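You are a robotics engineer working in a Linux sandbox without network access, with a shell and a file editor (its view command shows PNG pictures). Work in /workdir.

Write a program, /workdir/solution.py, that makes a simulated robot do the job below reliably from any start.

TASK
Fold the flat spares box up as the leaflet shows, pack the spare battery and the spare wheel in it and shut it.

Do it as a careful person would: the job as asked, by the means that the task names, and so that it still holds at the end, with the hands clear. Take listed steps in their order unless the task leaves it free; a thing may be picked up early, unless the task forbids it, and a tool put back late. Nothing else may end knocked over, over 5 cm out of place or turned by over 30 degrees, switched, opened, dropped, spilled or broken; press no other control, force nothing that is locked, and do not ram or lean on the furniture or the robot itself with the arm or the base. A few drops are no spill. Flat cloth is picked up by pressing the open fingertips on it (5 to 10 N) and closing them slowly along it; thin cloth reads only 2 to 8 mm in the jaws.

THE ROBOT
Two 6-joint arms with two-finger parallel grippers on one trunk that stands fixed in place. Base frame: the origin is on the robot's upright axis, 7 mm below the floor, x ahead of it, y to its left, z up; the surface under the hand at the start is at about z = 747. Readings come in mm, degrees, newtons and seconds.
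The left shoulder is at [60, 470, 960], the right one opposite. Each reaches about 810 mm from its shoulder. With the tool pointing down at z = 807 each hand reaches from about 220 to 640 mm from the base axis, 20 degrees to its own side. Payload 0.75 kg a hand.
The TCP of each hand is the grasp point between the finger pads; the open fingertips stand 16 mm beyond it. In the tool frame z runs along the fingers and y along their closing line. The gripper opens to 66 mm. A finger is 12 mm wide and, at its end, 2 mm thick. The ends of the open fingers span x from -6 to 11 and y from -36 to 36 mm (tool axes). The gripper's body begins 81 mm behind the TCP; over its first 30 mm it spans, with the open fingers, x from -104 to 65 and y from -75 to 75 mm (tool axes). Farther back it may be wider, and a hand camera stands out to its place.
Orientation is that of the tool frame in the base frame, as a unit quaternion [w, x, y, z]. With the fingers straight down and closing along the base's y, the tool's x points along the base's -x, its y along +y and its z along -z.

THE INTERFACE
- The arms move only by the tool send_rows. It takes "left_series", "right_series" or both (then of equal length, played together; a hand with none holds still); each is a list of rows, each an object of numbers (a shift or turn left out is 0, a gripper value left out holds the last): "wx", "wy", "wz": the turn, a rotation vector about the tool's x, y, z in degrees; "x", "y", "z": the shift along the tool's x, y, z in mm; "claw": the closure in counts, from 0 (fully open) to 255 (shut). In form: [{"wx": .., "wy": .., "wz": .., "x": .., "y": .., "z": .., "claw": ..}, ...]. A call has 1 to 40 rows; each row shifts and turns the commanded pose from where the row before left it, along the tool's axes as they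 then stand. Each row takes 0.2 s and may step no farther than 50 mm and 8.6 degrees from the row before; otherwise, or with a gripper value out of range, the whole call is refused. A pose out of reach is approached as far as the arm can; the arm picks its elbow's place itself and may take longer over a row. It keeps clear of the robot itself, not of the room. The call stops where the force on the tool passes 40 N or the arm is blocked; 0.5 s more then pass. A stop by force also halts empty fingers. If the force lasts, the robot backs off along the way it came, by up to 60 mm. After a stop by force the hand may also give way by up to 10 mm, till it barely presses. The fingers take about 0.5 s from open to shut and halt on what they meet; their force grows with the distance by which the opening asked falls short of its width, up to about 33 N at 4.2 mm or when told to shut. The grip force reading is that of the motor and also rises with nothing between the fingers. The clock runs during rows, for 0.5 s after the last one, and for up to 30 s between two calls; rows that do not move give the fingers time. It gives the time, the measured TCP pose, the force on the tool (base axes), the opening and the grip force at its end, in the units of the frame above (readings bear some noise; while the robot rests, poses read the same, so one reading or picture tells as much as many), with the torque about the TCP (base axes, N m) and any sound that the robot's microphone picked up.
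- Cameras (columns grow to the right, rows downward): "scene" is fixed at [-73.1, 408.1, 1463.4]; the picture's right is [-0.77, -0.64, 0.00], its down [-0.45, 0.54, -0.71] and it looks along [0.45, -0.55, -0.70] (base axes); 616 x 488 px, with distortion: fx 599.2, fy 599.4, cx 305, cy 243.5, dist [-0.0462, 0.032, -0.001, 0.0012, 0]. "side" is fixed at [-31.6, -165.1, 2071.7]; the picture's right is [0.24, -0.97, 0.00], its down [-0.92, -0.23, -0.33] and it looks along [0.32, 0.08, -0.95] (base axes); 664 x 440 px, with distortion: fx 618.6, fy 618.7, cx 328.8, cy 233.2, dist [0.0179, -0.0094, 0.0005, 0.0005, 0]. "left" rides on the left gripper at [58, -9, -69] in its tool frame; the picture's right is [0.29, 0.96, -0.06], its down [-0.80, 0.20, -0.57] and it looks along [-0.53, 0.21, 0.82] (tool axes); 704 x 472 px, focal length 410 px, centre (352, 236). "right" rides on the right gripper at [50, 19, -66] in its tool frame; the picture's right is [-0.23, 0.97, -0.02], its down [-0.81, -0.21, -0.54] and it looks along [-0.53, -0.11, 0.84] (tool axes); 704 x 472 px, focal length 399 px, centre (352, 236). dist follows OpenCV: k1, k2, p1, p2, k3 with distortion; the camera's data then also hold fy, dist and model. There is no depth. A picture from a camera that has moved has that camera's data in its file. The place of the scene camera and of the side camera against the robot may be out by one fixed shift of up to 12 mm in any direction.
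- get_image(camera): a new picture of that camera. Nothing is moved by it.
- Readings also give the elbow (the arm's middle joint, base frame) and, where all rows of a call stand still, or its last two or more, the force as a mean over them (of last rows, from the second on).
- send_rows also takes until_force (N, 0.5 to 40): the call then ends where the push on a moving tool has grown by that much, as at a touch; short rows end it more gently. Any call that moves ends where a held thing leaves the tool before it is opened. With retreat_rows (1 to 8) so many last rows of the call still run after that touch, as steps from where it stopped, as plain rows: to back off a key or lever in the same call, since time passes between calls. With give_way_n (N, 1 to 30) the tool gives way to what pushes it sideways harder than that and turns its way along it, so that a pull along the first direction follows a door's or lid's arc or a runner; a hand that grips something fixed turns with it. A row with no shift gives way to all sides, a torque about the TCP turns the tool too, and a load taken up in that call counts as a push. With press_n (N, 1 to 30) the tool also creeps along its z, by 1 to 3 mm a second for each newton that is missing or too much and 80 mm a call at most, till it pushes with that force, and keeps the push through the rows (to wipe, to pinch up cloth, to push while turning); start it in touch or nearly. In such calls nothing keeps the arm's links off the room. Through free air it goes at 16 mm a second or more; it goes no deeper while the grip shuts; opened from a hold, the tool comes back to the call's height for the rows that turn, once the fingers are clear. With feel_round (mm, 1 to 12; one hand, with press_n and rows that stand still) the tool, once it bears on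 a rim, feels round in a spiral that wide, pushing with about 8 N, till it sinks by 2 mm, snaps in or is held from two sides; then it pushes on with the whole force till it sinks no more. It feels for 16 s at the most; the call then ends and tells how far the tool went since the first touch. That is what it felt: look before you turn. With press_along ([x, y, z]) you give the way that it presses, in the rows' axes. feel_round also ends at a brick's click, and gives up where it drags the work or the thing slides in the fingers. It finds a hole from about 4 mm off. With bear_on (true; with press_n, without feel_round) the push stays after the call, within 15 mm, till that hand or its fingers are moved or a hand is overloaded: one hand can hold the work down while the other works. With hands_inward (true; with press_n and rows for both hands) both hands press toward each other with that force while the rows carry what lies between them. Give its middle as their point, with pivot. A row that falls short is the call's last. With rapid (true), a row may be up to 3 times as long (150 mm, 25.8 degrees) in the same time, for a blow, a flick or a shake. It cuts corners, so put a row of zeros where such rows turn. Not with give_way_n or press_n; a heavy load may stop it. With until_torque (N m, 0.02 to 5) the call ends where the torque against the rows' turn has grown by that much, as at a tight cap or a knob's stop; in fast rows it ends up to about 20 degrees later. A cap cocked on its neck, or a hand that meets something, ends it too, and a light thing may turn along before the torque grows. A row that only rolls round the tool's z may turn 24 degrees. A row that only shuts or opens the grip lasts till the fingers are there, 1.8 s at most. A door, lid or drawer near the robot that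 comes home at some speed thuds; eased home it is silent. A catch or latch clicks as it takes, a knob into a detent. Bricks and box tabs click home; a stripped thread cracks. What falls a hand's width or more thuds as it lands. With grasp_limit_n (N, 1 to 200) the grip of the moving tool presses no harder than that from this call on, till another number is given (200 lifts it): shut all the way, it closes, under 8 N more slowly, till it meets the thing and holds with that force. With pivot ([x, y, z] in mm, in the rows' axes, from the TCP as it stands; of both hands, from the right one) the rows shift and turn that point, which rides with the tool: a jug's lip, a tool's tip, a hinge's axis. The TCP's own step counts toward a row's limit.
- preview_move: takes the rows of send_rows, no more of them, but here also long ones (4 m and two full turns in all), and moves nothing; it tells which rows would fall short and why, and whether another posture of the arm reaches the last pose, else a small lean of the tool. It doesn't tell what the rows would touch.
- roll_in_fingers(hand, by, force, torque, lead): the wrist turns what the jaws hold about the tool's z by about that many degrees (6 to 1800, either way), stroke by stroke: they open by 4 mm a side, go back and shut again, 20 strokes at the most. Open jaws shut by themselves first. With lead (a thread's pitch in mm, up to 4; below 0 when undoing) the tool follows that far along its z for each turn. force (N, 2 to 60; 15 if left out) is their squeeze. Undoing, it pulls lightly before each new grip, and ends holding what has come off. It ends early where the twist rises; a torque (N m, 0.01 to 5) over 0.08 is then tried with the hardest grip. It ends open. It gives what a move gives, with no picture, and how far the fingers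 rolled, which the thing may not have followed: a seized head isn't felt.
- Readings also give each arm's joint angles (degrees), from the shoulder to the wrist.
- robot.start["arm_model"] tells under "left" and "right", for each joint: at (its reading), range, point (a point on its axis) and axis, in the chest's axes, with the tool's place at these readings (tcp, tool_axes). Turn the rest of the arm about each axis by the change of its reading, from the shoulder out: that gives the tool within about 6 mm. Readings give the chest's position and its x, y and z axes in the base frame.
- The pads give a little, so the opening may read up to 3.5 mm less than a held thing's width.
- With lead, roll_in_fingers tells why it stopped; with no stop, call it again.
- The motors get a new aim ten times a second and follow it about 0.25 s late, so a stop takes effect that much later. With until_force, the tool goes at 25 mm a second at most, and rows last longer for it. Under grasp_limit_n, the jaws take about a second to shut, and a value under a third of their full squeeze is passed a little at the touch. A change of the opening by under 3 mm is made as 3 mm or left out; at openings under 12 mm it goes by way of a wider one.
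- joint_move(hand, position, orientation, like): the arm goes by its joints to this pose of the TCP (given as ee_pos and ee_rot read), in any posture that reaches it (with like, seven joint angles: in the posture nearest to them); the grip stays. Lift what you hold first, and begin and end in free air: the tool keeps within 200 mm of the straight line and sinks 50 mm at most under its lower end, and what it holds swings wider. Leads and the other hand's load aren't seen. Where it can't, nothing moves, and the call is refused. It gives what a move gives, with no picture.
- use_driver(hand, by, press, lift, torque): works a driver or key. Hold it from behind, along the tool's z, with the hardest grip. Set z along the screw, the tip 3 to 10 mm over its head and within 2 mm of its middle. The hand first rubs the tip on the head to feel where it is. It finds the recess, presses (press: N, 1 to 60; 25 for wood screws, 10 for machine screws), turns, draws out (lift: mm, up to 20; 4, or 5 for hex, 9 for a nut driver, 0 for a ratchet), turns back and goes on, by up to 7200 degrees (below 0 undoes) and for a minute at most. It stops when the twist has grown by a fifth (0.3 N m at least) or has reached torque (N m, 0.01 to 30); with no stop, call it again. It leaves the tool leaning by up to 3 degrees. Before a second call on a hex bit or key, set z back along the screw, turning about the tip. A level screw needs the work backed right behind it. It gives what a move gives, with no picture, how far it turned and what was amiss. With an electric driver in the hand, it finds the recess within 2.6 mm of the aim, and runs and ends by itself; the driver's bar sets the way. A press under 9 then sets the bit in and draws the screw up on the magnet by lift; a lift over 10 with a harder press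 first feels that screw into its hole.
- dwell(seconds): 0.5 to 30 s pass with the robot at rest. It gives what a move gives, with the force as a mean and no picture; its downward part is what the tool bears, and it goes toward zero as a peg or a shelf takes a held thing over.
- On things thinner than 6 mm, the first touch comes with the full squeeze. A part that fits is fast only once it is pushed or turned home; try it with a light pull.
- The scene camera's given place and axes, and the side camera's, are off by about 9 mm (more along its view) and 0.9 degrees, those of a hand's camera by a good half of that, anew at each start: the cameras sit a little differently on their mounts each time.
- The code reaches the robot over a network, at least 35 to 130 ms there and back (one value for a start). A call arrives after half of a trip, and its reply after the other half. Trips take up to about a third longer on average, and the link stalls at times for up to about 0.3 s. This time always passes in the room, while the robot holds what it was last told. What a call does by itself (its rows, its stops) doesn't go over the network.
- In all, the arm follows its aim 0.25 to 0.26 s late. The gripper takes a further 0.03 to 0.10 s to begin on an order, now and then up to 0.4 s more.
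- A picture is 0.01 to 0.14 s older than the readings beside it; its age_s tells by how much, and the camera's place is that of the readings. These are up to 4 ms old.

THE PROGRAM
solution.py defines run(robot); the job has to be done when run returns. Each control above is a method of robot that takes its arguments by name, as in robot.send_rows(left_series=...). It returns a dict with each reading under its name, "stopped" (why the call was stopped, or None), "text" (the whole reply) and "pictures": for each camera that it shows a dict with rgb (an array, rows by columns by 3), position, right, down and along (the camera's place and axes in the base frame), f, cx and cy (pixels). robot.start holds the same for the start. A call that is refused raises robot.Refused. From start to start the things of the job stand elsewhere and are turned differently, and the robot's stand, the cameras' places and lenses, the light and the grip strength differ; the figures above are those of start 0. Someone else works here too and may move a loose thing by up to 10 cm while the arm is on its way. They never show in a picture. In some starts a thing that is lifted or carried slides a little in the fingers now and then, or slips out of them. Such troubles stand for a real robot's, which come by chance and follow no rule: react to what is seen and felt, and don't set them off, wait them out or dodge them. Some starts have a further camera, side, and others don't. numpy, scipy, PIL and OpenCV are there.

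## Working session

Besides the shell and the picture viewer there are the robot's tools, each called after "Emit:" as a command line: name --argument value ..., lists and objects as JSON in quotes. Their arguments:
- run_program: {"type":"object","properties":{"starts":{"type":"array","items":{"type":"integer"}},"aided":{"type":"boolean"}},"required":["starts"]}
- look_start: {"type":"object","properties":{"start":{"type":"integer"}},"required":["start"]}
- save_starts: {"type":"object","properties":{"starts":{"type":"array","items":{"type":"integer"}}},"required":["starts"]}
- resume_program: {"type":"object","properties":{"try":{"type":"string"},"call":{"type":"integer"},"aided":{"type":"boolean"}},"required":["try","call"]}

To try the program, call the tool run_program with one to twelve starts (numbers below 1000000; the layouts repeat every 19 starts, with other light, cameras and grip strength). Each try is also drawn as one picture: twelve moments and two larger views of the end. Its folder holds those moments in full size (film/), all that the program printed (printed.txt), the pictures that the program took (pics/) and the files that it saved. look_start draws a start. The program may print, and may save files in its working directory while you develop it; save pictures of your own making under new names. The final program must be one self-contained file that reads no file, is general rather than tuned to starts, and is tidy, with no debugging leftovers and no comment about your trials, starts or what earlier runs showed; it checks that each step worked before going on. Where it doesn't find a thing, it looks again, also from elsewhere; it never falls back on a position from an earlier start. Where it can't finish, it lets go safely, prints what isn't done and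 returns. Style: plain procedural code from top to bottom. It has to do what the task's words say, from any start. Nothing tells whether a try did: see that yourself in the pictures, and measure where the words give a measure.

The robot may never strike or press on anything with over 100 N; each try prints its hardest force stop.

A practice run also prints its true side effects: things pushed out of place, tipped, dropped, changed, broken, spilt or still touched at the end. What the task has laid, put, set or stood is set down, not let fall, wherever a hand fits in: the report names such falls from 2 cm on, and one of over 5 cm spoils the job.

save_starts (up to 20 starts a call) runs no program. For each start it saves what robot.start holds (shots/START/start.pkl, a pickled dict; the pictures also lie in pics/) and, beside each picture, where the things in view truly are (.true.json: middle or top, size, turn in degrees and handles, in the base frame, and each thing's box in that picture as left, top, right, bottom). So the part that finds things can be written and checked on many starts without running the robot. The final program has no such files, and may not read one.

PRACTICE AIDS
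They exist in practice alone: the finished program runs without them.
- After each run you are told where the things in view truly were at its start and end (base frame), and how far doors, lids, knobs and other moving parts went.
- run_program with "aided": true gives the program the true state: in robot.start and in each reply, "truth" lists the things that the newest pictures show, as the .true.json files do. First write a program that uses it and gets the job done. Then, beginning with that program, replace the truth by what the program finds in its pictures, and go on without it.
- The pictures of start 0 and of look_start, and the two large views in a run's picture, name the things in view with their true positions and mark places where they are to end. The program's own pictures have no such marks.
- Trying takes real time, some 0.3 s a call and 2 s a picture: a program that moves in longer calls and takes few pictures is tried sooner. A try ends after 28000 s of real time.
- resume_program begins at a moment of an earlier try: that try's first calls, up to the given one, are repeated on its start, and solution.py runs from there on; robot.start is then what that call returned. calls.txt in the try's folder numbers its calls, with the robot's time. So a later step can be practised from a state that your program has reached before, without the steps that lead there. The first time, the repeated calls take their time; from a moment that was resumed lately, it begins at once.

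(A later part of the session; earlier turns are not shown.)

Emit:
run_program --starts '[100,101,102,103,104,105,106,107,108,109]' --aided false

```text
start 100: the program ran to its end; ended at 1695 s after 804 calls; force stops 0; side effects: none; picture: runs/074_start100/film.png
truly, at the start (base frame, mm): flat spares box middle [428.0, -71.0, 748.0], turned -165.0 degrees; spare battery middle [452.0, 240.0, 756.0], turned 33.0 degrees; flat spares box inside top [428.0, -72.0, 750.0], turned -165.0 degrees; spare wheel middle [320.0, 269.0, 756.0], turned -88.0 degrees; flat spares box right side middle [316.0, -101.0, 748.0], turned to 0.0 degrees (shut 90.0, open 0.0); flat spares box right front ear middle [284.0, 17.0, 748.0], turned to -0.0 degrees (shut 90.0, open 0.0); flat spares box front wall middle [396.0, 46.0, 748.0], turned to -0.0 degrees (shut 90.0, open 0.0); flat spares box wall top middle [388.0, 72.0, 748.0], turned to -0.0 degrees (shut 90.0, open 0.0); flat spares box right back ear middle [348.0, -217.0, 748.0], turned to 0.0 degrees (shut 90.0, open 0.0); flat spares box back wall middle [460.0, -187.0, 748.0], turned to -0.0 degrees (shut 90.0, open 0.0); flat spares box inner wall middle [381.0, 98.0, 748.0], turned to 0.0 degrees (shut 90.0, open 0.0); flat spares box left side middle [539.0, -40.0, 748.0], turned to 0.0 degrees (shut 90.0, open 0.0); flat spares box left front ear middle [507.0, 78.0, 748.0], turned to -0.0 degrees (shut 90.0, open 0.0); flat spares box left back ear middle [571.0, -156.0, 748.0], turned to 0.0 degrees (shut 90.0, open 0.0); flat spares box right lid wing middle [389.0, -330.0, 748.0], turned to 0.0 degrees (shut 90.0, open 0.0); flat spares box lid middle [490.0, -299.0, 748.0],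 turned to 0.0 degrees (shut 90.0, open 0.0)
truly, at the end (base frame, mm): flat spares box middle [353.0, 108.0, 748.0], turned -179.0 degrees; spare battery middle [376.0, 130.0, 759.0], turned 0.0 degrees; flat spares box inside top [353.0, 106.0, 750.0], turned -179.0 degrees; spare wheel middle [321.0, 72.0, 759.0], turned -87.0 degrees; flat spares box wall top middle [351.0, 202.0, 796.0], turned to 89.2 degrees (shut 90.0, open 0.0); flat spares box front wall middle [351.0, 205.0, 772.0], turned to 89.4 degrees (shut 90.0, open 0.0); flat spares box inner wall middle [351.0, 198.0, 773.0], turned to 90.0 degrees (shut 90.0, open 0.0); flat spares box lid flap middle [351.0, 193.0, 776.0], turned to 86.8 degrees (shut 90.0, open 0.0); flat spares box right front ear middle [289.0, 201.0, 772.0], turned to 89.6 degrees (shut 90.0, open 0.0); flat spares box left front ear middle [414.0, 202.0, 773.0], turned to 89.6 degrees (shut 90.0, open 0.0); flat spares box lid middle [353.0, 101.0, 796.0], turned to 92.8 degrees (shut 90.0, open 0.0); flat spares box right lid wing middle [267.0, 103.0, 777.0], turned to 92.7 degrees (shut 90.0, open 0.0); flat spares box right side middle [261.0, 107.0, 772.0], turned to 89.7 degrees (shut 90.0, open 0.0); flat spares box left lid wing middle [437.0, 105.0, 777.0], turned to 96.8 degrees (shut 90.0, open 0.0); flat spares box left side middle [444.0, 109.0, 772.0], turned to 89.5 degrees (shut 90.0, open 0.0)
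truly, parts that move: flat spares box right side turns from 90 (shut) to 0 (open) degrees: 0 at the start, -1.7 to 151.6 on the way, 89.7 at the end; flat spares box right front ear turns from 90 (shut) to 0 (open) degrees: -0 at the start, -48.1 to 144.4 on the way, 89.6 at the end; flat spares box front wall turns from 90 (shut) to 0 (open) degrees: -0 at the start, -0.2 to 90.5 on the way, 89.4 at the end; flat spares box wall top turns from 90 (shut) to 0 (open) degrees: -0 at the start, -0.1 to 97.7 on the way, 89.2 at the end; flat spares box right back ear turns from 90 (shut) to 0 (open) degrees: 0 at the start, -48.2 to 155.5 on the way, 89.9 at the end; flat spares box back wall turns from 90 (shut) to 0 (open) degrees: -0 at the start, -6.5 to 90.5 on the way, 87.4 at the end; flat spares box inner wall turns from 90 (shut) to 0 (open) degrees: 0 at the start, 0 to 109.3 on the way, 90 at the end; flat spares box left side turns from 90 (shut) to 0 (open) degrees: 0 at the start, -1.8 to 156 on the way, 89.5 at the end
Trying to clear a place for folding: the left hand has no hold of the wheel.
The box is folded, packed and shut.

start 101: the program ran to its end; ended at 1727 s after 791 calls; force stops 0; side effects: none; picture: runs/074_start101/film.png
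truly, at the start (base frame, mm): flat spares box middle [385.0, -94.0, 735.0], turned -167.0 degrees; spare battery middle [496.0, 184.0, 743.0], turned 31.0 degrees; flat spares box inside top [386.0, -96.0, 737.0], turned -167.0 degrees; spare wheel middle [403.0, 148.0, 743.0], turned -89.0 degrees; flat spares box back wall middle [412.0, -212.0, 735.0], turned to -0.0 degrees (shut 90.0, open 0.0); flat spares box right back ear middle [299.0, -236.0, 735.0], turned to 0.0 degrees (shut 90.0, open 0.0); flat spares box right side middle [272.0, -119.0, 735.0], turned to 0.0 degrees (shut 90.0, open 0.0); flat spares box left back ear middle [524.0, -186.0, 735.0], turned to 0.0 degrees (shut 90.0, open 0.0); flat spares box lid middle [437.0, -325.0, 735.0], turned to 0.0 degrees (shut 90.0, open 0.0); flat spares box right lid wing middle [334.0, -351.0, 735.0], turned to 0.0 degrees (shut 90.0, open 0.0); flat spares box left side middle [498.0, -69.0, 735.0], turned to 0.0 degrees (shut 90.0, open 0.0); flat spares box inner wall middle [347.0, 77.0, 735.0], turned to 0.0 degrees (shut 90.0, open 0.0); flat spares box wall top middle [353.0, 51.0, 735.0], turned to -0.0 degrees (shut 90.0, open 0.0); flat spares box left lid wing middle [541.0, -305.0, 735.0], turned to 0.0 degrees (shut 90.0, open 0.0); flat spares box front wall middle [359.0, 24.0, 735.0], turned to -0.0 degrees (shut 90.0, open 0.0); flat spares box left front ear middle [472.0, 51.0, 735.0], turned to -0.0 degrees (shut 90.0, open 0.0)
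truly, at the end (base frame, mm): flat spares box middle [348.0, 104.0, 735.0], turned -179.0 degrees; spare battery middle [374.0, 124.0, 746.0], turned 1.0 degrees; flat spares box inside top [348.0, 102.0, 737.0], turned -179.0 degrees; spare wheel middle [320.0, 67.0, 746.0], turned -88.0 degrees; flat spares box wall top middle [348.0, 198.0, 783.0], turned to 89.1 degrees (shut 90.0, open 0.0); flat spares box front wall middle [347.0, 201.0, 759.0], turned to 89.4 degrees (shut 90.0, open 0.0); flat spares box inner wall middle [348.0, 194.0, 760.0], turned to 90.1 degrees (shut 90.0, open 0.0); flat spares box lid flap middle [348.0, 189.0, 763.0], turned to 86.9 degrees (shut 90.0, open 0.0); flat spares box right front ear middle [285.0, 197.0, 760.0], turned to 89.6 degrees (shut 90.0, open 0.0); flat spares box left front ear middle [410.0, 198.0, 760.0], turned to 89.6 degrees (shut 90.0, open 0.0); flat spares box lid middle [349.0, 97.0, 783.0], turned to 92.8 degrees (shut 90.0, open 0.0); flat spares box right lid wing middle [262.0, 99.0, 764.0], turned to 92.7 degrees (shut 90.0, open 0.0); flat spares box right side middle [257.0, 103.0, 759.0], turned to 89.4 degrees (shut 90.0, open 0.0); flat spares box left lid wing middle [433.0, 101.0, 764.0], turned to 97.6 degrees (shut 90.0, open 0.0); flat spares box left side middle [440.0, 105.0, 759.0], turned to 89.4 degrees (shut 90.0, open 0.0)
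truly, parts that move: flat spares box back wall turns from 90 (shut) to 0 (open) degrees: -0 at the start, -10.9 to 90.6 on the way, 87.5 at the end; flat spares box right back ear turns from 90 (shut) to 0 (open) degrees: 0 at the start, -49.6 to 156 on the way, 90.4 at the end; flat spares box right side turns from 90 (shut) to 0 (open) degrees: 0 at the start, -1.6 to 151.9 on the way, 89.4 at the end; flat spares box left back ear turns from 90 (shut) to 0 (open) degrees: 0 at the start, -60.4 to 155.4 on the way, 90 at the end; flat spares box lid turns from 90 (shut) to 0 (open) degrees: 0 at the start, -5.1 to 92.8 on the way, 92.8 at the end; flat spares box right lid wing turns from 90 (shut) to 0 (open) degrees: 0 at the start, 0 to 155 on the way, 92.7 at the end; flat spares box left side turns from 90 (shut) to 0 (open) degrees: 0 at the start, -2 to 155.3 on the way, 89.4 at the end; flat spares box inner wall turns from 90 (shut) to 0 (open) degrees: 0 at the start, 0 to 109.3 on the way, 90.1 at the end
The box is folded, packed and shut.

start 102: the program ran to its end; ended at 1764 s after 816 calls; force stops 0; side effects: none; picture: runs/074_start102/film.png
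truly, at the start (base frame, mm): flat spares box middle [368.0, 7.0, 743.0], turned -164.0 degrees; spare battery middle [462.0, 269.0, 751.0], turned -12.0 degrees; flat spares box inside top [368.0, 5.0, 744.0], turned -164.0 degrees; spare wheel middle [299.0, 307.0, 750.0], turned -91.0 degrees; flat spares box right side middle [257.0, -25.0, 743.0], turned to 0.0 degrees (shut 90.0, open 0.0); flat spares box right back ear middle [290.0, -140.0, 743.0], turned to 0.0 degrees (shut 90.0, open 0.0); flat spares box right front ear middle [223.0, 93.0, 743.0], turned to -0.0 degrees (shut 90.0, open 0.0); flat spares box back wall middle [401.0, -109.0, 743.0], turned to -0.0 degrees (shut 90.0, open 0.0); flat spares box front wall middle [335.0, 123.0, 743.0], turned to -0.0 degrees (shut 90.0, open 0.0); flat spares box inner wall middle [320.0, 175.0, 743.0], turned to 0.0 degrees (shut 90.0, open 0.0); flat spares box wall top middle [327.0, 150.0, 743.0], turned to -0.0 degrees (shut 90.0, open 0.0); flat spares box left side middle [479.0, 39.0, 743.0], turned to 0.0 degrees (shut 90.0, open 0.0); flat spares box left front ear middle [445.0, 157.0, 743.0], turned to -0.0 degrees (shut 90.0, open 0.0); flat spares box left back ear middle [512.0, -77.0, 743.0], turned to 0.0 degrees (shut 90.0, open 0.0); flat spares box right lid wing middle [332.0, -252.0, 743.0], turned to 0.0 degrees (shut 90.0, open 0.0); flat spares box lid middle [433.0, -220.0, 743.0], turned to 0.0 degrees (shut 90.0, open 0.0)
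truly, at the end (base frame, mm): flat spares box middle [356.0, 103.0, 743.0], turned 180.0 degrees; spare battery middle [381.0, 122.0, 754.0], turned 0.0 degrees; flat spares box inside top [356.0, 101.0, 744.0], turned 180.0 degrees; spare wheel middle [327.0, 66.0, 753.0], turned -97.0 degrees; flat spares box wall top middle [356.0, 196.0, 791.0], turned to 87.9 degrees (shut 90.0, open 0.0); flat spares box front wall middle [356.0, 199.0, 767.0], turned to 89.4 degrees (shut 90.0, open 0.0); flat spares box inner wall middle [356.0, 192.0, 767.0], turned to 91.3 degrees (shut 90.0, open 0.0); flat spares box lid flap middle [356.0, 188.0, 771.0], turned to 87.6 degrees (shut 90.0, open 0.0); flat spares box right front ear middle [294.0, 196.0, 767.0], turned to 89.6 degrees (shut 90.0, open 0.0); flat spares box left front ear middle [419.0, 196.0, 767.0], turned to 89.6 degrees (shut 90.0, open 0.0); flat spares box lid middle [356.0, 96.0, 791.0], turned to 92.2 degrees (shut 90.0, open 0.0); flat spares box right lid wing middle [270.0, 99.0, 772.0], turned to 93.6 degrees (shut 90.0, open 0.0); flat spares box right side middle [264.0, 103.0, 767.0], turned to 89.6 degrees (shut 90.0, open 0.0); flat spares box left lid wing middle [441.0, 99.0, 772.0], turned to 96.7 degrees (shut 90.0, open 0.0); flat spares box left side middle [448.0, 102.0, 767.0], turned to 89.2 degrees (shut 90.0, open 0.0)
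truly, parts that move: flat spares box right side turns from 90 (shut) to 0 (open) degrees: 0 at the start, -1.6 to 151.8 on the way, 89.6 at the end; flat spares box right back ear turns from 90 (shut) to 0 (open) degrees: 0 at the start, -49 to 153.5 on the way, 90.1 at the end; flat spares box right front ear turns from 90 (shut) to 0 (open) degrees: -0 at the start, -48.8 to 145.9 on the way, 89.6 at the end; flat spares box back wall turns from 90 (shut) to 0 (open) degrees: -0 at the start, -6.6 to 90.5 on the way, 87.9 at the end; flat spares box front wall turns from 90 (shut) to 0 (open) degrees: -0 at the start, -0.3 to 90.5 on the way, 89.4 at the end; flat spares box inner wall turns from 90 (shut) to 0 (open) degrees: 0 at the start, 0 to 110 on the way, 91.3 at the end; flat spares box wall top turns from 90 (shut) to 0 (open) degrees: -0 at the start, -0.1 to 97.6 on the way, 87.9 at the end; flat spares box left side turns from 90 (shut) to 0 (open) degrees: 0 at the start, -1.7 to 155.6 on the way, 89.2 at the end
The box is folded, packed and shut.

start 103: the program ran to its end; ended at 1734 s after 834 calls; force stops 0; side effects: none; picture: runs/074_start103/film.png
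truly, at the start (base frame, mm): flat spares box middle [292.0, -41.0, 751.0], turned -173.0 degrees; spare battery middle [422.0, 256.0, 759.0], turned 19.0 degrees; flat spares box inside top [293.0, -43.0, 753.0], turned -173.0 degrees; spare wheel middle [283.0, 226.0, 760.0], turned -91.0 degrees; flat spares box left side middle [407.0, -26.0, 751.0], turned to 0.0 degrees (shut 90.0, open 0.0); flat spares box back wall middle [308.0, -161.0, 751.0], turned to -0.0 degrees (shut 90.0, open 0.0); flat spares box left back ear middle [422.0, -146.0, 751.0], turned to 0.0 degrees (shut 90.0, open 0.0); flat spares box front wall middle [277.0, 79.0, 751.0], turned to -0.0 degrees (shut 90.0, open 0.0); flat spares box left front ear middle [391.0, 95.0, 751.0], turned to -0.0 degrees (shut 90.0, open 0.0); flat spares box right side middle [178.0, -56.0, 751.0], turned to 0.0 degrees (shut 90.0, open 0.0); flat spares box wall top middle [273.0, 106.0, 751.0], turned to -0.0 degrees (shut 90.0, open 0.0); flat spares box right back ear middle [193.0, -175.0, 751.0], turned to 0.0 degrees (shut 90.0, open 0.0); spares box leaflet middle [628.0, -43.0, 883.0], turned -86.0 degrees; flat spares box lid middle [322.0, -275.0, 751.0], turned to 0.0 degrees (shut 90.0, open 0.0); flat spares box left lid wing middle [428.0, -265.0, 751.0], turned to 0.0 degrees (shut 90.0, open 0.0); flat spares box inner wall middle [270.0, 133.0, 751.0], turned to 0.0 degrees (shut 90.0, open 0.0)
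truly, at the end (base frame, mm): flat spares box middle [352.0, 109.0, 751.0], turned -179.0 degrees; spare battery middle [378.0, 129.0, 762.0], turned 2.0 degrees; flat spares box inside top [352.0, 107.0, 753.0], turned -179.0 degrees; spare wheel middle [323.0, 71.0, 763.0], turned -91.0 degrees; flat spares box wall top middle [350.0, 202.0, 800.0], turned to 87.2 degrees (shut 90.0, open 0.0); flat spares box front wall middle [350.0, 206.0, 776.0], turned to 89.4 degrees (shut 90.0, open 0.0); flat spares box inner wall middle [350.0, 198.0, 776.0], turned to 91.9 degrees (shut 90.0, open 0.0); flat spares box lid flap middle [350.0, 194.0, 779.0], turned to 88.4 degrees (shut 90.0, open 0.0); flat spares box right front ear middle [287.0, 201.0, 776.0], turned to 89.6 degrees (shut 90.0, open 0.0); flat spares box left front ear middle [412.0, 204.0, 776.0], turned to 89.6 degrees (shut 90.0, open 0.0); flat spares box lid middle [352.0, 103.0, 799.0], turned to 91.5 degrees (shut 90.0, open 0.0); flat spares box right lid wing middle [266.0, 104.0, 780.0], turned to 92.1 degrees (shut 90.0, open 0.0); flat spares box right side middle [260.0, 106.0, 776.0], turned to 89.2 degrees (shut 90.0, open 0.0); flat spares box left lid wing middle [438.0, 108.0, 780.0], turned to 94.8 degrees (shut 90.0, open 0.0); flat spares box left side middle [444.0, 111.0, 776.0], turned to 89.2 degrees (shut 90.0, open 0.0)
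truly, parts that move: flat spares box left side turns from 90 (shut) to 0 (open) degrees: 0 at the start, -2 to 151 on the way, 89.2 at the end; flat spares box back wall turns from 90 (shut) to 0 (open) degrees: -0 at the start, -6.9 to 90.6 on the way, 88.6 at the end; flat spares box left back ear turns from 90 (shut) to 0 (open) degrees: 0 at the start, -45.9 to 155.9 on the way, 89.5 at the end; flat spares box front wall turns from 90 (shut) to 0 (open) degrees: -0 at the start, -0 to 90.5 on the way, 89.4 at the end; flat spares box left front ear turns from 90 (shut) to 0 (open) degrees: -0 at the start, -45.5 to 155.3 on the way, 89.6 at the end; flat spares box right side turns from 90 (shut) to 0 (open) degrees: 0 at the start, -2.4 to 150 on the way, 89.2 at the end; flat spares box wall top turns from 90 (shut) to 0 (open) degrees: -0 at the start, -0.1 to 97.2 on the way, 87.2 at the end; flat spares box right back ear turns from 90 (shut) to 0 (open) degrees: 0 at the start, -42.4 to 155.3 on the way, 90.1 at the end
The box is folded, packed and shut.

start 104: the program ran to its end; ended at 1700 s after 808 calls; force stops 0; side effects: none; picture: runs/074_start104/film.png
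truly, at the start (base frame, mm): flat spares box middle [346.0, -122.0, 735.0], turned -178.0 degrees; spare battery middle [390.0, 200.0, 743.0], turned 0.0 degrees; flat spares box inside top [346.0, -123.0, 737.0], turned -178.0 degrees; spare wheel middle [240.0, 191.0, 743.0], turned -111.0 degrees; flat spares box back wall middle [351.0, -242.0, 735.0], turned to -0.0 degrees (shut 90.0, open 0.0); flat spares box left back ear middle [466.0, -237.0, 735.0], turned to 0.0 degrees (shut 90.0, open 0.0); flat spares box left side middle [462.0, -117.0, 735.0], turned to 0.0 degrees (shut 90.0, open 0.0); flat spares box inner wall middle [339.0, 53.0, 735.0], turned to 0.0 degrees (shut 90.0, open 0.0); flat spares box wall top middle [340.0, 26.0, 735.0], turned to -0.0 degrees (shut 90.0, open 0.0); flat spares box right back ear middle [235.0, -246.0, 735.0], turned to 0.0 degrees (shut 90.0, open 0.0); flat spares box right side middle [230.0, -126.0, 735.0], turned to 0.0 degrees (shut 90.0, open 0.0); flat spares box left front ear middle [457.0, 5.0, 735.0], turned to -0.0 degrees (shut 90.0, open 0.0); flat spares box front wall middle [341.0, -1.0, 735.0], turned to -0.0 degrees (shut 90.0, open 0.0); flat spares box lid middle [355.0, -358.0, 735.0], turned to 0.0 degrees (shut 90.0, open 0.0); flat spares box left lid wing middle [461.0, -357.0, 735.0], turned to 0.0 degrees (shut 90.0, open 0.0); spares box leaflet middle [658.0, -121.0, 867.0], turned -76.0 degrees
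truly, at the end (base frame, mm): flat spares box middle [356.0, 103.0, 735.0], turned -180.0 degrees; spare battery middle [376.0, 125.0, 746.0], turned 0.0 degrees; flat spares box inside top [356.0, 101.0, 737.0], turned -180.0 degrees; spare wheel middle [324.0, 70.0, 746.0], turned -107.0 degrees; flat spares box wall top middle [355.0, 197.0, 784.0], turned to 86.8 degrees (shut 90.0, open 0.0); flat spares box front wall middle [355.0, 200.0, 760.0], turned to 89.4 degrees (shut 90.0, open 0.0); flat spares box inner wall middle [355.0, 193.0, 760.0], turned to 92.3 degrees (shut 90.0, open 0.0); flat spares box lid flap middle [355.0, 189.0, 763.0], turned to 88.2 degrees (shut 90.0, open 0.0); flat spares box right front ear middle [293.0, 196.0, 760.0], turned to 89.6 degrees (shut 90.0, open 0.0); flat spares box left front ear middle [418.0, 197.0, 760.0], turned to 89.6 degrees (shut 90.0, open 0.0); flat spares box lid middle [356.0, 97.0, 783.0], turned to 91.7 degrees (shut 90.0, open 0.0); flat spares box right lid wing middle [269.0, 100.0, 764.0], turned to 92.3 degrees (shut 90.0, open 0.0); flat spares box right side middle [264.0, 103.0, 760.0], turned to 89.2 degrees (shut 90.0, open 0.0); flat spares box left lid wing middle [441.0, 100.0, 764.0], turned to 94.2 degrees (shut 90.0, open 0.0); flat spares box left side middle [447.0, 103.0, 760.0], turned to 89.5 degrees (shut 90.0, open 0.0)
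truly, parts that move: flat spares box back wall turns from 90 (shut) to 0 (open) degrees: -0 at the start, -7.1 to 90.6 on the way, 88.5 at the end; flat spares box left back ear turns from 90 (shut) to 0 (open) degrees: 0 at the start, -54.2 to 156.4 on the way, 90.8 at the end; flat spares box left side turns from 90 (shut) to 0 (open) degrees: 0 at the start, -1.7 to 153.4 on the way, 89.5 at the end; flat spares box inner wall turns from 90 (shut) to 0 (open) degrees: 0 at the start, 0 to 109.4 on the way, 92.3 at the end; flat spares box wall top turns from 90 (shut) to 0 (open) degrees: -0 at the start, -0.1 to 97.5 on the way, 86.8 at the end; flat spares box right back ear turns from 90 (shut) to 0 (open) degrees: 0 at the start, -48.5 to 155 on the way, 89.5 at the end; flat spares box right side turns from 90 (shut) to 0 (open) degrees: 0 at the start, -1.6 to 151.7 on the way, 89.2 at the end; flat spares box left front ear turns from 90 (shut) to 0 (open) degrees: -0 at the start, -54.3 to 155.6 on the way, 89.6 at the end
Trying to clear a place for folding: the left hand has no hold of the wheel.
The box is folded, packed and shut.

start 105: the program ran to its end; ended at 1681 s after 783 calls; force stops 0; side effects: none; picture: runs/074_start105/film.png
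truly, at the start (base frame, mm): flat spares box middle [390.0, -187.0, 735.0], turned 179.0 degrees; spare battery middle [449.0, 105.0, 743.0], turned -31.0 degrees; flat spares box inside top [390.0, -189.0, 737.0], turned 179.0 degrees; spare wheel middle [343.0, 54.0, 743.0], turned -85.0 degrees; flat spares box back wall middle [388.0, -308.0, 735.0], turned to -0.0 degrees (shut 90.0, open 0.0); flat spares box left back ear middle [503.0, -309.0, 735.0], turned to 0.0 degrees (shut 90.0, open 0.0); flat spares box right back ear middle [272.0, -305.0, 735.0], turned to 0.0 degrees (shut 90.0, open 0.0); flat spares box left side middle [505.0, -189.0, 735.0], turned to 0.0 degrees (shut 90.0, open 0.0); flat spares box right side middle [274.0, -185.0, 735.0], turned to 0.0 degrees (shut 90.0, open 0.0); flat spares box lid middle [386.0, -423.0, 735.0], turned to 0.0 degrees (shut 90.0, open 0.0); flat spares box left lid wing middle [492.0, -428.0, 735.0], turned to 0.0 degrees (shut 90.0, open 0.0); flat spares box right lid wing middle [280.0, -425.0, 735.0], turned to 0.0 degrees (shut 90.0, open 0.0); flat spares box front wall middle [392.0, -66.0, 735.0], turned to -0.0 degrees (shut 90.0, open 0.0); flat spares box right front ear middle [276.0, -63.0, 735.0], turned to -0.0 degrees (shut 90.0, open 0.0); flat spares box inner wall middle [392.0, -12.0, 735.0], turned to 0.0 degrees (shut 90.0, open 0.0); flat spares box wall top middle [392.0, -39.0, 735.0], turned to -0.0 degrees (shut 90.0, open 0.0)
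truly, at the end (base frame, mm): flat spares box middle [354.0, 104.0, 735.0], turned -180.0 degrees; spare battery middle [379.0, 125.0, 746.0], turned 0.0 degrees; flat spares box inside top [354.0, 102.0, 737.0], turned -180.0 degrees; spare wheel middle [324.0, 68.0, 746.0], turned -84.0 degrees; flat spares box wall top middle [354.0, 197.0, 784.0], turned to 87.7 degrees (shut 90.0, open 0.0); flat spares box front wall middle [354.0, 201.0, 760.0], turned to 89.4 degrees (shut 90.0, open 0.0); flat spares box inner wall middle [354.0, 194.0, 760.0], turned to 91.5 degrees (shut 90.0, open 0.0); flat spares box lid flap middle [354.0, 190.0, 763.0], turned to 88.2 degrees (shut 90.0, open 0.0); flat spares box right front ear middle [291.0, 197.0, 760.0], turned to 89.6 degrees (shut 90.0, open 0.0); flat spares box left front ear middle [416.0, 198.0, 760.0], turned to 89.6 degrees (shut 90.0, open 0.0); spares box leaflet middle [688.0, -343.0, 867.0], turned -88.0 degrees; flat spares box lid middle [354.0, 98.0, 783.0], turned to 91.7 degrees (shut 90.0, open 0.0); flat spares box right lid wing middle [268.0, 101.0, 764.0], turned to 92.5 degrees (shut 90.0, open 0.0); flat spares box right side middle [262.0, 104.0, 760.0], turned to 89.3 degrees (shut 90.0, open 0.0); flat spares box left lid wing middle [439.0, 101.0, 764.0], turned to 94.9 degrees (shut 90.0, open 0.0); flat spares box left side middle [446.0, 104.0, 760.0], turned to 89.2 degrees (shut 90.0, open 0.0)
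truly, parts that move: flat spares box back wall turns from 90 (shut) to 0 (open) degrees: -0 at the start, -6.6 to 90.6 on the way, 88.5 at the end; flat spares box left back ear turns from 90 (shut) to 0 (open) degrees: 0 at the start, -59.3 to 155.6 on the way, 89.5 at the end; flat spares box right back ear turns from 90 (shut) to 0 (open) degrees: 0 at the start, -40.1 to 155.8 on the way, 90.4 at the end; flat spares box left side turns from 90 (shut) to 0 (open) degrees: 0 at the start, -1.7 to 155 on the way, 89.2 at the end; flat spares box right side turns from 90 (shut) to 0 (open) degrees: 0 at the start, -0.1 to 149.5 on the way, 89.3 at the end; flat spares box lid turns from 90 (shut) to 0 (open) degrees: 0 at the start, -5.2 to 91.7 on the way, 91.7 at the end; flat spares box left lid wing turns from 90 (shut) to 0 (open) degrees: 0 at the start, 0 to 158.6 on the way, 94.9 at the end; flat spares box right lid wing turns from 90 (shut) to 0 (open) degrees: 0 at the start, 0 to 154.5 on the way, 92.5 at the end
The box is folded, packed and shut.

start 106: the program ran to its end; ended at 1666 s after 795 calls; force stops 0; side effects: none; picture: runs/074_start106/film.png
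truly, at the start (base frame, mm): flat spares box middle [382.0, -166.0, 739.0], turned 161.0 degrees; spare battery middle [463.0, 76.0, 747.0], turned -10.0 degrees; flat spares box inside top [381.0, -168.0, 740.0], turned 161.0 degrees; spare wheel middle [324.0, 149.0, 747.0], turned -58.0 degrees; flat spares box back wall middle [342.0, -280.0, 739.0], turned to -0.0 degrees (shut 90.0, open 0.0); flat spares box left back ear middle [451.0, -318.0, 739.0], turned to 0.0 degrees (shut 90.0, open 0.0); flat spares box left side middle [491.0, -205.0, 739.0], turned to 0.0 degrees (shut 90.0, open 0.0); flat spares box lid middle [303.0, -389.0, 739.0], turned to 0.0 degrees (shut 90.0, open 0.0); flat spares box right back ear middle [233.0, -241.0, 739.0], turned to 0.0 degrees (shut 90.0, open 0.0); flat spares box right front ear middle [313.0, -12.0, 739.0], turned to -0.0 degrees (shut 90.0, open 0.0); flat spares box left lid wing middle [402.0, -427.0, 739.0], turned to 0.0 degrees (shut 90.0, open 0.0); flat spares box right side middle [273.0, -128.0, 739.0], turned to 0.0 degrees (shut 90.0, open 0.0); flat spares box inner wall middle [440.0, -1.0, 739.0], turned to 0.0 degrees (shut 90.0, open 0.0); flat spares box front wall middle [422.0, -52.0, 739.0], turned to -0.0 degrees (shut 90.0, open 0.0); flat spares box wall top middle [431.0, -27.0, 739.0], turned to -0.0 degrees (shut 90.0, open 0.0); flat spares box left front ear middle [531.0, -89.0, 739.0], turned to -0.0 degrees (shut 90.0, open 0.0)
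truly, at the end (base frame, mm): flat spares box middle [353.0, 97.0, 739.0], turned 180.0 degrees; spare battery middle [378.0, 121.0, 750.0], turned 0.0 degrees; flat spares box inside top [353.0, 95.0, 740.0], turned 180.0 degrees; spare wheel middle [322.0, 63.0, 750.0], turned -58.0 degrees; flat spares box wall top middle [354.0, 190.0, 787.0], turned to 86.6 degrees (shut 90.0, open 0.0); flat spares box front wall middle [354.0, 194.0, 763.0], turned to 89.4 degrees (shut 90.0, open 0.0); flat spares box inner wall middle [354.0, 187.0, 764.0], turned to 92.5 degrees (shut 90.0, open 0.0); flat spares box lid flap middle [354.0, 183.0, 767.0], turned to 88.9 degrees (shut 90.0, open 0.0); flat spares box right front ear middle [291.0, 191.0, 763.0], turned to 89.6 degrees (shut 90.0, open 0.0); flat spares box left front ear middle [416.0, 190.0, 763.0], turned to 89.6 degrees (shut 90.0, open 0.0); flat spares box lid middle [353.0, 91.0, 787.0], turned to 91.1 degrees (shut 90.0, open 0.0); flat spares box right lid wing middle [267.0, 95.0, 768.0], turned to 91.0 degrees (shut 90.0, open 0.0); flat spares box right side middle [262.0, 97.0, 763.0], turned to 89.2 degrees (shut 90.0, open 0.0); flat spares box left lid wing middle [439.0, 94.0, 768.0], turned to 93.2 degrees (shut 90.0, open 0.0); flat spares box left side middle [445.0, 97.0, 763.0], turned to 89.2 degrees (shut 90.0, open 0.0)
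truly, parts that move: flat spares box back wall turns from 90 (shut) to 0 (open) degrees: -0 at the start, -6.7 to 90.6 on the way, 89.1 at the end; flat spares box left back ear turns from 90 (shut) to 0 (open) degrees: 0 at the start, -55.9 to 155.1 on the way, 89.5 at the end; flat spares box left side turns from 90 (shut) to 0 (open) degrees: 0 at the start, 0 to 153.9 on the way, 89.2 at the end; flat spares box lid turns from 90 (shut) to 0 (open) degrees: 0 at the start, -5.4 to 91.1 on the way, 91.1 at the end; flat spares box right back ear turns from 90 (shut) to 0 (open) degrees: 0 at the start, -49.1 to 155.7 on the way, 90.6 at the end; flat spares box right front ear turns from 90 (shut) to 0 (open) degrees: -0 at the start, -49.1 to 143.5 on the way, 89.6 at the end; flat spares box left lid wing turns from 90 (shut) to 0 (open) degrees: 0 at the start, 0 to 156 on the way, 93.2 at the end; flat spares box right side turns from 90 (shut) to 0 (open) degrees: 0 at the start, -0.1 to 151.9 on the way, 89.2 at the end
The box is folded, packed and shut.

start 107: the program ran to its end; ended at 1704 s after 789 calls; force stops 0; side effects: none; picture: runs/074_start107/film.png
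truly, at the start (base frame, mm): flat spares box middle [381.0, -208.0, 744.0], turned 178.0 degrees; spare battery middle [409.0, 128.0, 752.0], turned -11.0 degrees; flat spares box inside top [381.0, -210.0, 746.0], turned 178.0 degrees; spare wheel middle [311.0, 101.0, 752.0], turned -94.0 degrees; spares box leaflet middle [619.0, -242.0, 876.0], turned -94.0 degrees; flat spares box back wall middle [376.0, -329.0, 744.0], turned to -0.0 degrees (shut 90.0, open 0.0); flat spares box left back ear middle [492.0, -333.0, 744.0], turned to 0.0 degrees (shut 90.0, open 0.0); flat spares box left side middle [496.0, -213.0, 744.0], turned to 0.0 degrees (shut 90.0, open 0.0); flat spares box inner wall middle [388.0, -33.0, 744.0], turned to 0.0 degrees (shut 90.0, open 0.0); flat spares box right back ear middle [261.0, -324.0, 744.0], turned to 0.0 degrees (shut 90.0, open 0.0); flat spares box right side middle [265.0, -204.0, 744.0], turned to 0.0 degrees (shut 90.0, open 0.0); flat spares box wall top middle [387.0, -60.0, 744.0], turned to -0.0 degrees (shut 90.0, open 0.0); flat spares box lid middle [372.0, -444.0, 744.0], turned to 0.0 degrees (shut 90.0, open 0.0); flat spares box front wall middle [386.0, -87.0, 744.0], turned to -0.0 degrees (shut 90.0, open 0.0); flat spares box left lid wing middle [477.0, -451.0, 744.0], turned to 0.0 degrees (shut 90.0, open 0.0); flat spares box left front ear middle [501.0, -90.0, 744.0], turned to -0.0 degrees (shut 90.0, open 0.0)
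truly, at the end (base frame, mm): flat spares box middle [364.0, 105.0, 744.0], turned -179.0 degrees; spare battery middle [390.0, 125.0, 755.0], turned 0.0 degrees; flat spares box inside top [364.0, 103.0, 746.0], turned -179.0 degrees; spare wheel middle [336.0, 69.0, 755.0], turned -94.0 degrees; flat spares box wall top middle [363.0, 198.0, 793.0], turned to 88.5 degrees (shut 90.0, open 0.0); flat spares box front wall middle [363.0, 202.0, 769.0], turned to 89.4 degrees (shut 90.0, open 0.0); flat spares box inner wall middle [363.0, 195.0, 769.0], turned to 90.7 degrees (shut 90.0, open 0.0); flat spares box lid flap middle [363.0, 190.0, 772.0], turned to 86.9 degrees (shut 90.0, open 0.0); flat spares box right front ear middle [300.0, 198.0, 769.0], turned to 89.6 degrees (shut 90.0, open 0.0); flat spares box left front ear middle [425.0, 199.0, 769.0], turned to 89.6 degrees (shut 90.0, open 0.0); spares box leaflet middle [619.0, -242.0, 876.0], turned -94.0 degrees; flat spares box lid middle [364.0, 98.0, 792.0], turned to 92.7 degrees (shut 90.0, open 0.0); flat spares box right lid wing middle [277.0, 100.0, 773.0], turned to 91.7 degrees (shut 90.0, open 0.0); flat spares box right side middle [272.0, 104.0, 769.0], turned to 89.6 degrees (shut 90.0, open 0.0); flat spares box left lid wing middle [449.0, 102.0, 774.0], turned to 94.5 degrees (shut 90.0, open 0.0); flat spares box left side middle [455.0, 106.0, 769.0], turned to 89.4 degrees (shut 90.0, open 0.0)
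truly, parts that move: flat spares box back wall turns from 90 (shut) to 0 (open) degrees: -0 at the start, -12.8 to 90.6 on the way, 87.4 at the end; flat spares box left back ear turns from 90 (shut) to 0 (open) degrees: 0 at the start, -54 to 154.8 on the way, 89.8 at the end; flat spares box left side turns from 90 (shut) to 0 (open) degrees: 0 at the start, -1.7 to 153.2 on the way, 89.4 at the end; flat spares box inner wall turns from 90 (shut) to 0 (open) degrees: 0 at the start, 0 to 109.4 on the way, 90.7 at the end; flat spares box right back ear turns from 90 (shut) to 0 (open) degrees: 0 at the start, -41 to 155.8 on the way, 90.1 at the end; flat spares box right side turns from 90 (shut) to 0 (open) degrees: 0 at the start, -1.7 to 149.7 on the way, 89.6 at the end; flat spares box wall top turns from 90 (shut) to 0 (open) degrees: -0 at the start, -0 to 97.6 on the way, 88.5 at the end; flat spares box lid turns from 90 (shut) to 0 (open) degrees: 0 at the start, -5.7 to 92.7 on the way, 92.7 at the end
The box is folded, packed and shut.

start 108: the program ran to its end; ended at 1858 s after 881 calls; force stops 1, the hardest at 40 N; side effects: none; picture: runs/074_start108/film.png
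truly, at the start (base frame, mm): flat spares box middle [353.0, -229.0, 739.0], turned 131.0 degrees; spare battery middle [456.0, 53.0, 747.0], turned -10.0 degrees; flat spares box inside top [352.0, -230.0, 740.0], turned 131.0 degrees; spare wheel middle [294.0, 68.0, 746.0], turned -101.0 degrees; flat spares box left side middle [429.0, -317.0, 739.0], turned to 0.0 degrees (shut 90.0, open 0.0); flat spares box left back ear middle [337.0, -395.0, 739.0], turned to 0.0 degrees (shut 90.0, open 0.0); flat spares box back wall middle [262.0, -308.0, 739.0], turned to -0.0 degrees (shut 90.0, open 0.0); spares box leaflet middle [643.0, -308.0, 870.0], turned -101.0 degrees; flat spares box left front ear middle [521.0, -237.0, 739.0], turned to -0.0 degrees (shut 90.0, open 0.0); flat spares box right front ear middle [371.0, -62.0, 739.0], turned to -0.0 degrees (shut 90.0, open 0.0); flat spares box left lid wing middle [241.0, -466.0, 739.0], turned to 0.0 degrees (shut 90.0, open 0.0); flat spares box front wall middle [445.0, -150.0, 739.0], turned to -0.0 degrees (shut 90.0, open 0.0); flat spares box lid middle [174.0, -383.0, 739.0], turned to 0.0 degrees (shut 90.0, open 0.0); flat spares box wall top middle [466.0, -133.0, 739.0], turned to -0.0 degrees (shut 90.0, open 0.0); flat spares box right side middle [278.0, -141.0, 739.0], turned to 0.0 degrees (shut 90.0, open 0.0); flat spares box right back ear middle [187.0, -220.0, 739.0], turned to 0.0 degrees (shut 90.0, open 0.0)
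truly, at the end (base frame, mm): flat spares box middle [361.0, 99.0, 739.0], turned -180.0 degrees; spare battery middle [389.0, 120.0, 750.0], turned 0.0 degrees; flat spares box inside top [361.0, 97.0, 740.0], turned -180.0 degrees; spare wheel middle [330.0, 63.0, 749.0], turned -100.0 degrees; flat spares box wall top middle [361.0, 192.0, 787.0], turned to 88.5 degrees (shut 90.0, open 0.0); flat spares box front wall middle [361.0, 196.0, 763.0], turned to 89.4 degrees (shut 90.0, open 0.0); flat spares box inner wall middle [361.0, 189.0, 763.0], turned to 90.7 degrees (shut 90.0, open 0.0); flat spares box right front ear middle [299.0, 192.0, 763.0], turned to 89.6 degrees (shut 90.0, open 0.0); flat spares box lid flap middle [361.0, 184.0, 766.0], turned to 86.7 degrees (shut 90.0, open 0.0); flat spares box left front ear middle [423.0, 193.0, 763.0], turned to 89.6 degrees (shut 90.0, open 0.0); spares box leaflet middle [643.0, -308.0, 870.0], turned -101.0 degrees; flat spares box lid middle [361.0, 92.0, 786.0], turned to 93.0 degrees (shut 90.0, open 0.0); flat spares box right lid wing middle [275.0, 95.0, 767.0], turned to 92.1 degrees (shut 90.0, open 0.0); flat spares box right side middle [270.0, 99.0, 763.0], turned to 89.8 degrees (shut 90.0, open 0.0); flat spares box left lid wing middle [447.0, 95.0, 767.0], turned to 93.5 degrees (shut 90.0, open 0.0); flat spares box left side middle [453.0, 99.0, 763.0], turned to 89.5 degrees (shut 90.0, open 0.0)
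truly, parts that move: flat spares box left side turns from 90 (shut) to 0 (open) degrees: 0 at the start, 0 to 156.2 on the way, 89.5 at the end; flat spares box left back ear turns from 90 (shut) to 0 (open) degrees: 0 at the start, -63.4 to 154.5 on the way, 89.4 at the end; flat spares box back wall turns from 90 (shut) to 0 (open) degrees: -0 at the start, -6.5 to 90.5 on the way, 87.4 at the end; flat spares box left front ear turns from 90 (shut) to 0 (open) degrees: -0 at the start, -63.5 to 155.1 on the way, 89.6 at the end; flat spares box right front ear turns from 90 (shut) to 0 (open) degrees: -0 at the start, -39.4 to 146.2 on the way, 89.6 at the end; flat spares box left lid wing turns from 90 (shut) to 0 (open) degrees: 0 at the start, 0 to 156.3 on the way, 93.5 at the end; flat spares box front wall turns from 90 (shut) to 0 (open) degrees: -0 at the start, -0.2 to 90.5 on the way, 89.4 at the end; flat spares box lid turns from 90 (shut) to 0 (open) degrees: 0 at the start, -5.6 to 93 on the way, 93 at the end
Trying to roll and lock the front wall: stopped in row 2 (left hand): the force on the tool passed its limit at 40 N (the readings are from after the stop); the commanded pose is now the measured one.
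The box is folded, packed and shut.

start 109: the program ran to its end; ended at 1713 s after 795 calls; force stops 0; side effects: none; picture: runs/074_start109/film.png
truly, at the start (base frame, mm): flat spares box middle [322.0, -132.0, 738.0], turned 179.0 degrees; spare battery middle [424.0, 113.0, 746.0], turned -39.0 degrees; flat spares box inside top [322.0, -134.0, 740.0], turned 179.0 degrees; spare wheel middle [336.0, 127.0, 745.0], turned -91.0 degrees; flat spares box left side middle [438.0, -134.0, 738.0], turned to 0.0 degrees (shut 90.0, open 0.0); flat spares box back wall middle [321.0, -253.0, 738.0], turned to -0.0 degrees (shut 90.0, open 0.0); flat spares box left back ear middle [436.0, -254.0, 738.0], turned to 0.0 degrees (shut 90.0, open 0.0); flat spares box right side middle [207.0, -131.0, 738.0], turned to 0.0 degrees (shut 90.0, open 0.0); flat spares box front wall middle [324.0, -12.0, 738.0], turned to -0.0 degrees (shut 90.0, open 0.0); flat spares box left front ear middle [439.0, -12.0, 738.0], turned to -0.0 degrees (shut 90.0, open 0.0); flat spares box right back ear middle [205.0, -251.0, 738.0], turned to 0.0 degrees (shut 90.0, open 0.0); flat spares box lid middle [319.0, -369.0, 738.0], turned to 0.0 degrees (shut 90.0, open 0.0); flat spares box wall top middle [324.0, 16.0, 738.0], turned to -0.0 degrees (shut 90.0, open 0.0); flat spares box left lid wing middle [425.0, -373.0, 738.0], turned to 0.0 degrees (shut 90.0, open 0.0); flat spares box inner wall middle [325.0, 43.0, 738.0], turned to 0.0 degrees (shut 90.0, open 0.0); flat spares box right front ear middle [208.0, -8.0, 738.0], turned to -0.0 degrees (shut 90.0, open 0.0)
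truly, at the end (base frame, mm): flat spares box middle [359.0, 96.0, 738.0], turned 180.0 degrees; spare battery middle [383.0, 117.0, 749.0], turned -1.0 degrees; flat spares box inside top [359.0, 94.0, 740.0], turned 180.0 degrees; spare wheel middle [331.0, 61.0, 748.0], turned -91.0 degrees; flat spares box wall top middle [360.0, 190.0, 787.0], turned to 86.6 degrees (shut 90.0, open 0.0); flat spares box front wall middle [360.0, 193.0, 763.0], turned to 89.4 degrees (shut 90.0, open 0.0); flat spares box inner wall middle [360.0, 186.0, 763.0], turned to 92.5 degrees (shut 90.0, open 0.0); flat spares box right front ear middle [297.0, 190.0, 763.0], turned to 89.6 degrees (shut 90.0, open 0.0); flat spares box lid flap middle [360.0, 182.0, 764.0], turned to 89.1 degrees (shut 90.0, open 0.0); flat spares box left front ear middle [422.0, 189.0, 763.0], turned to 89.6 degrees (shut 90.0, open 0.0); flat spares box lid middle [359.0, 91.0, 785.0], turned to 91.1 degrees (shut 90.0, open 0.0); flat spares box right lid wing middle [273.0, 94.0, 766.0], turned to 93.0 degrees (shut 90.0, open 0.0); flat spares box right side middle [268.0, 96.0, 763.0], turned to 89.5 degrees (shut 90.0, open 0.0); flat spares box left lid wing middle [445.0, 94.0, 766.0], turned to 94.8 degrees (shut 90.0, open 0.0); flat spares box left side middle [451.0, 96.0, 763.0], turned to 89.2 degrees (shut 90.0, open 0.0)
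truly, parts that move: flat spares box left side turns from 90 (shut) to 0 (open) degrees: 0 at the start, -0.1 to 153.4 on the way, 89.2 at the end; flat spares box back wall turns from 90 (shut) to 0 (open) degrees: -0 at the start, -6.9 to 90.6 on the way, 89.8 at the end; flat spares box left back ear turns from 90 (shut) to 0 (open) degrees: 0 at the start, -53.6 to 155.3 on the way, 89.6 at the end; flat spares box right side turns from 90 (shut) to 0 (open) degrees: 0 at the start, -0.1 to 151.3 on the way, 89.5 at the end; flat spares box front wall turns from 90 (shut) to 0 (open) degrees: -0 at the start, -0 to 90.5 on the way, 89.4 at the end; flat spares box left front ear turns from 90 (shut) to 0 (open) degrees: -0 at the start, -53.8 to 157 on the way, 89.6 at the end; flat spares box right back ear turns from 90 (shut) to 0 (open) degrees: 0 at the start, -47.2 to 155.2 on the way, 90.2 at the end; flat spares box lid turns from 90 (shut) to 0 (open) degrees: 0 at the start, -5.8 to 91.1 on the way, 91.1 at the end
Trying to pack the battery: stopped in row 5 (left hand): the held thing left the tool; the commanded pose is now the measured one.
The box is folded, packed and shut.
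```

```bash
cd /workdir && ls -la solution.py && md5sum solution.py && grep -n "open(\|truth\|pickle" solution.py | head; ls runs | tail -12; ls runs/074_start108
```

```text
-rw-r--r-- 1 agent agent 70918 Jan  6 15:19 solution.py
3bf32bca9246ca2aeab4c22f51dc0771  solution.py
073_start49
073_start56
074_start100
074_start101
074_start102
074_start103
074_start104
074_start105
074_start106
074_start107
074_start108
074_start109
calls.txt
film
film.png
pics
printed.txt
solution.py
```

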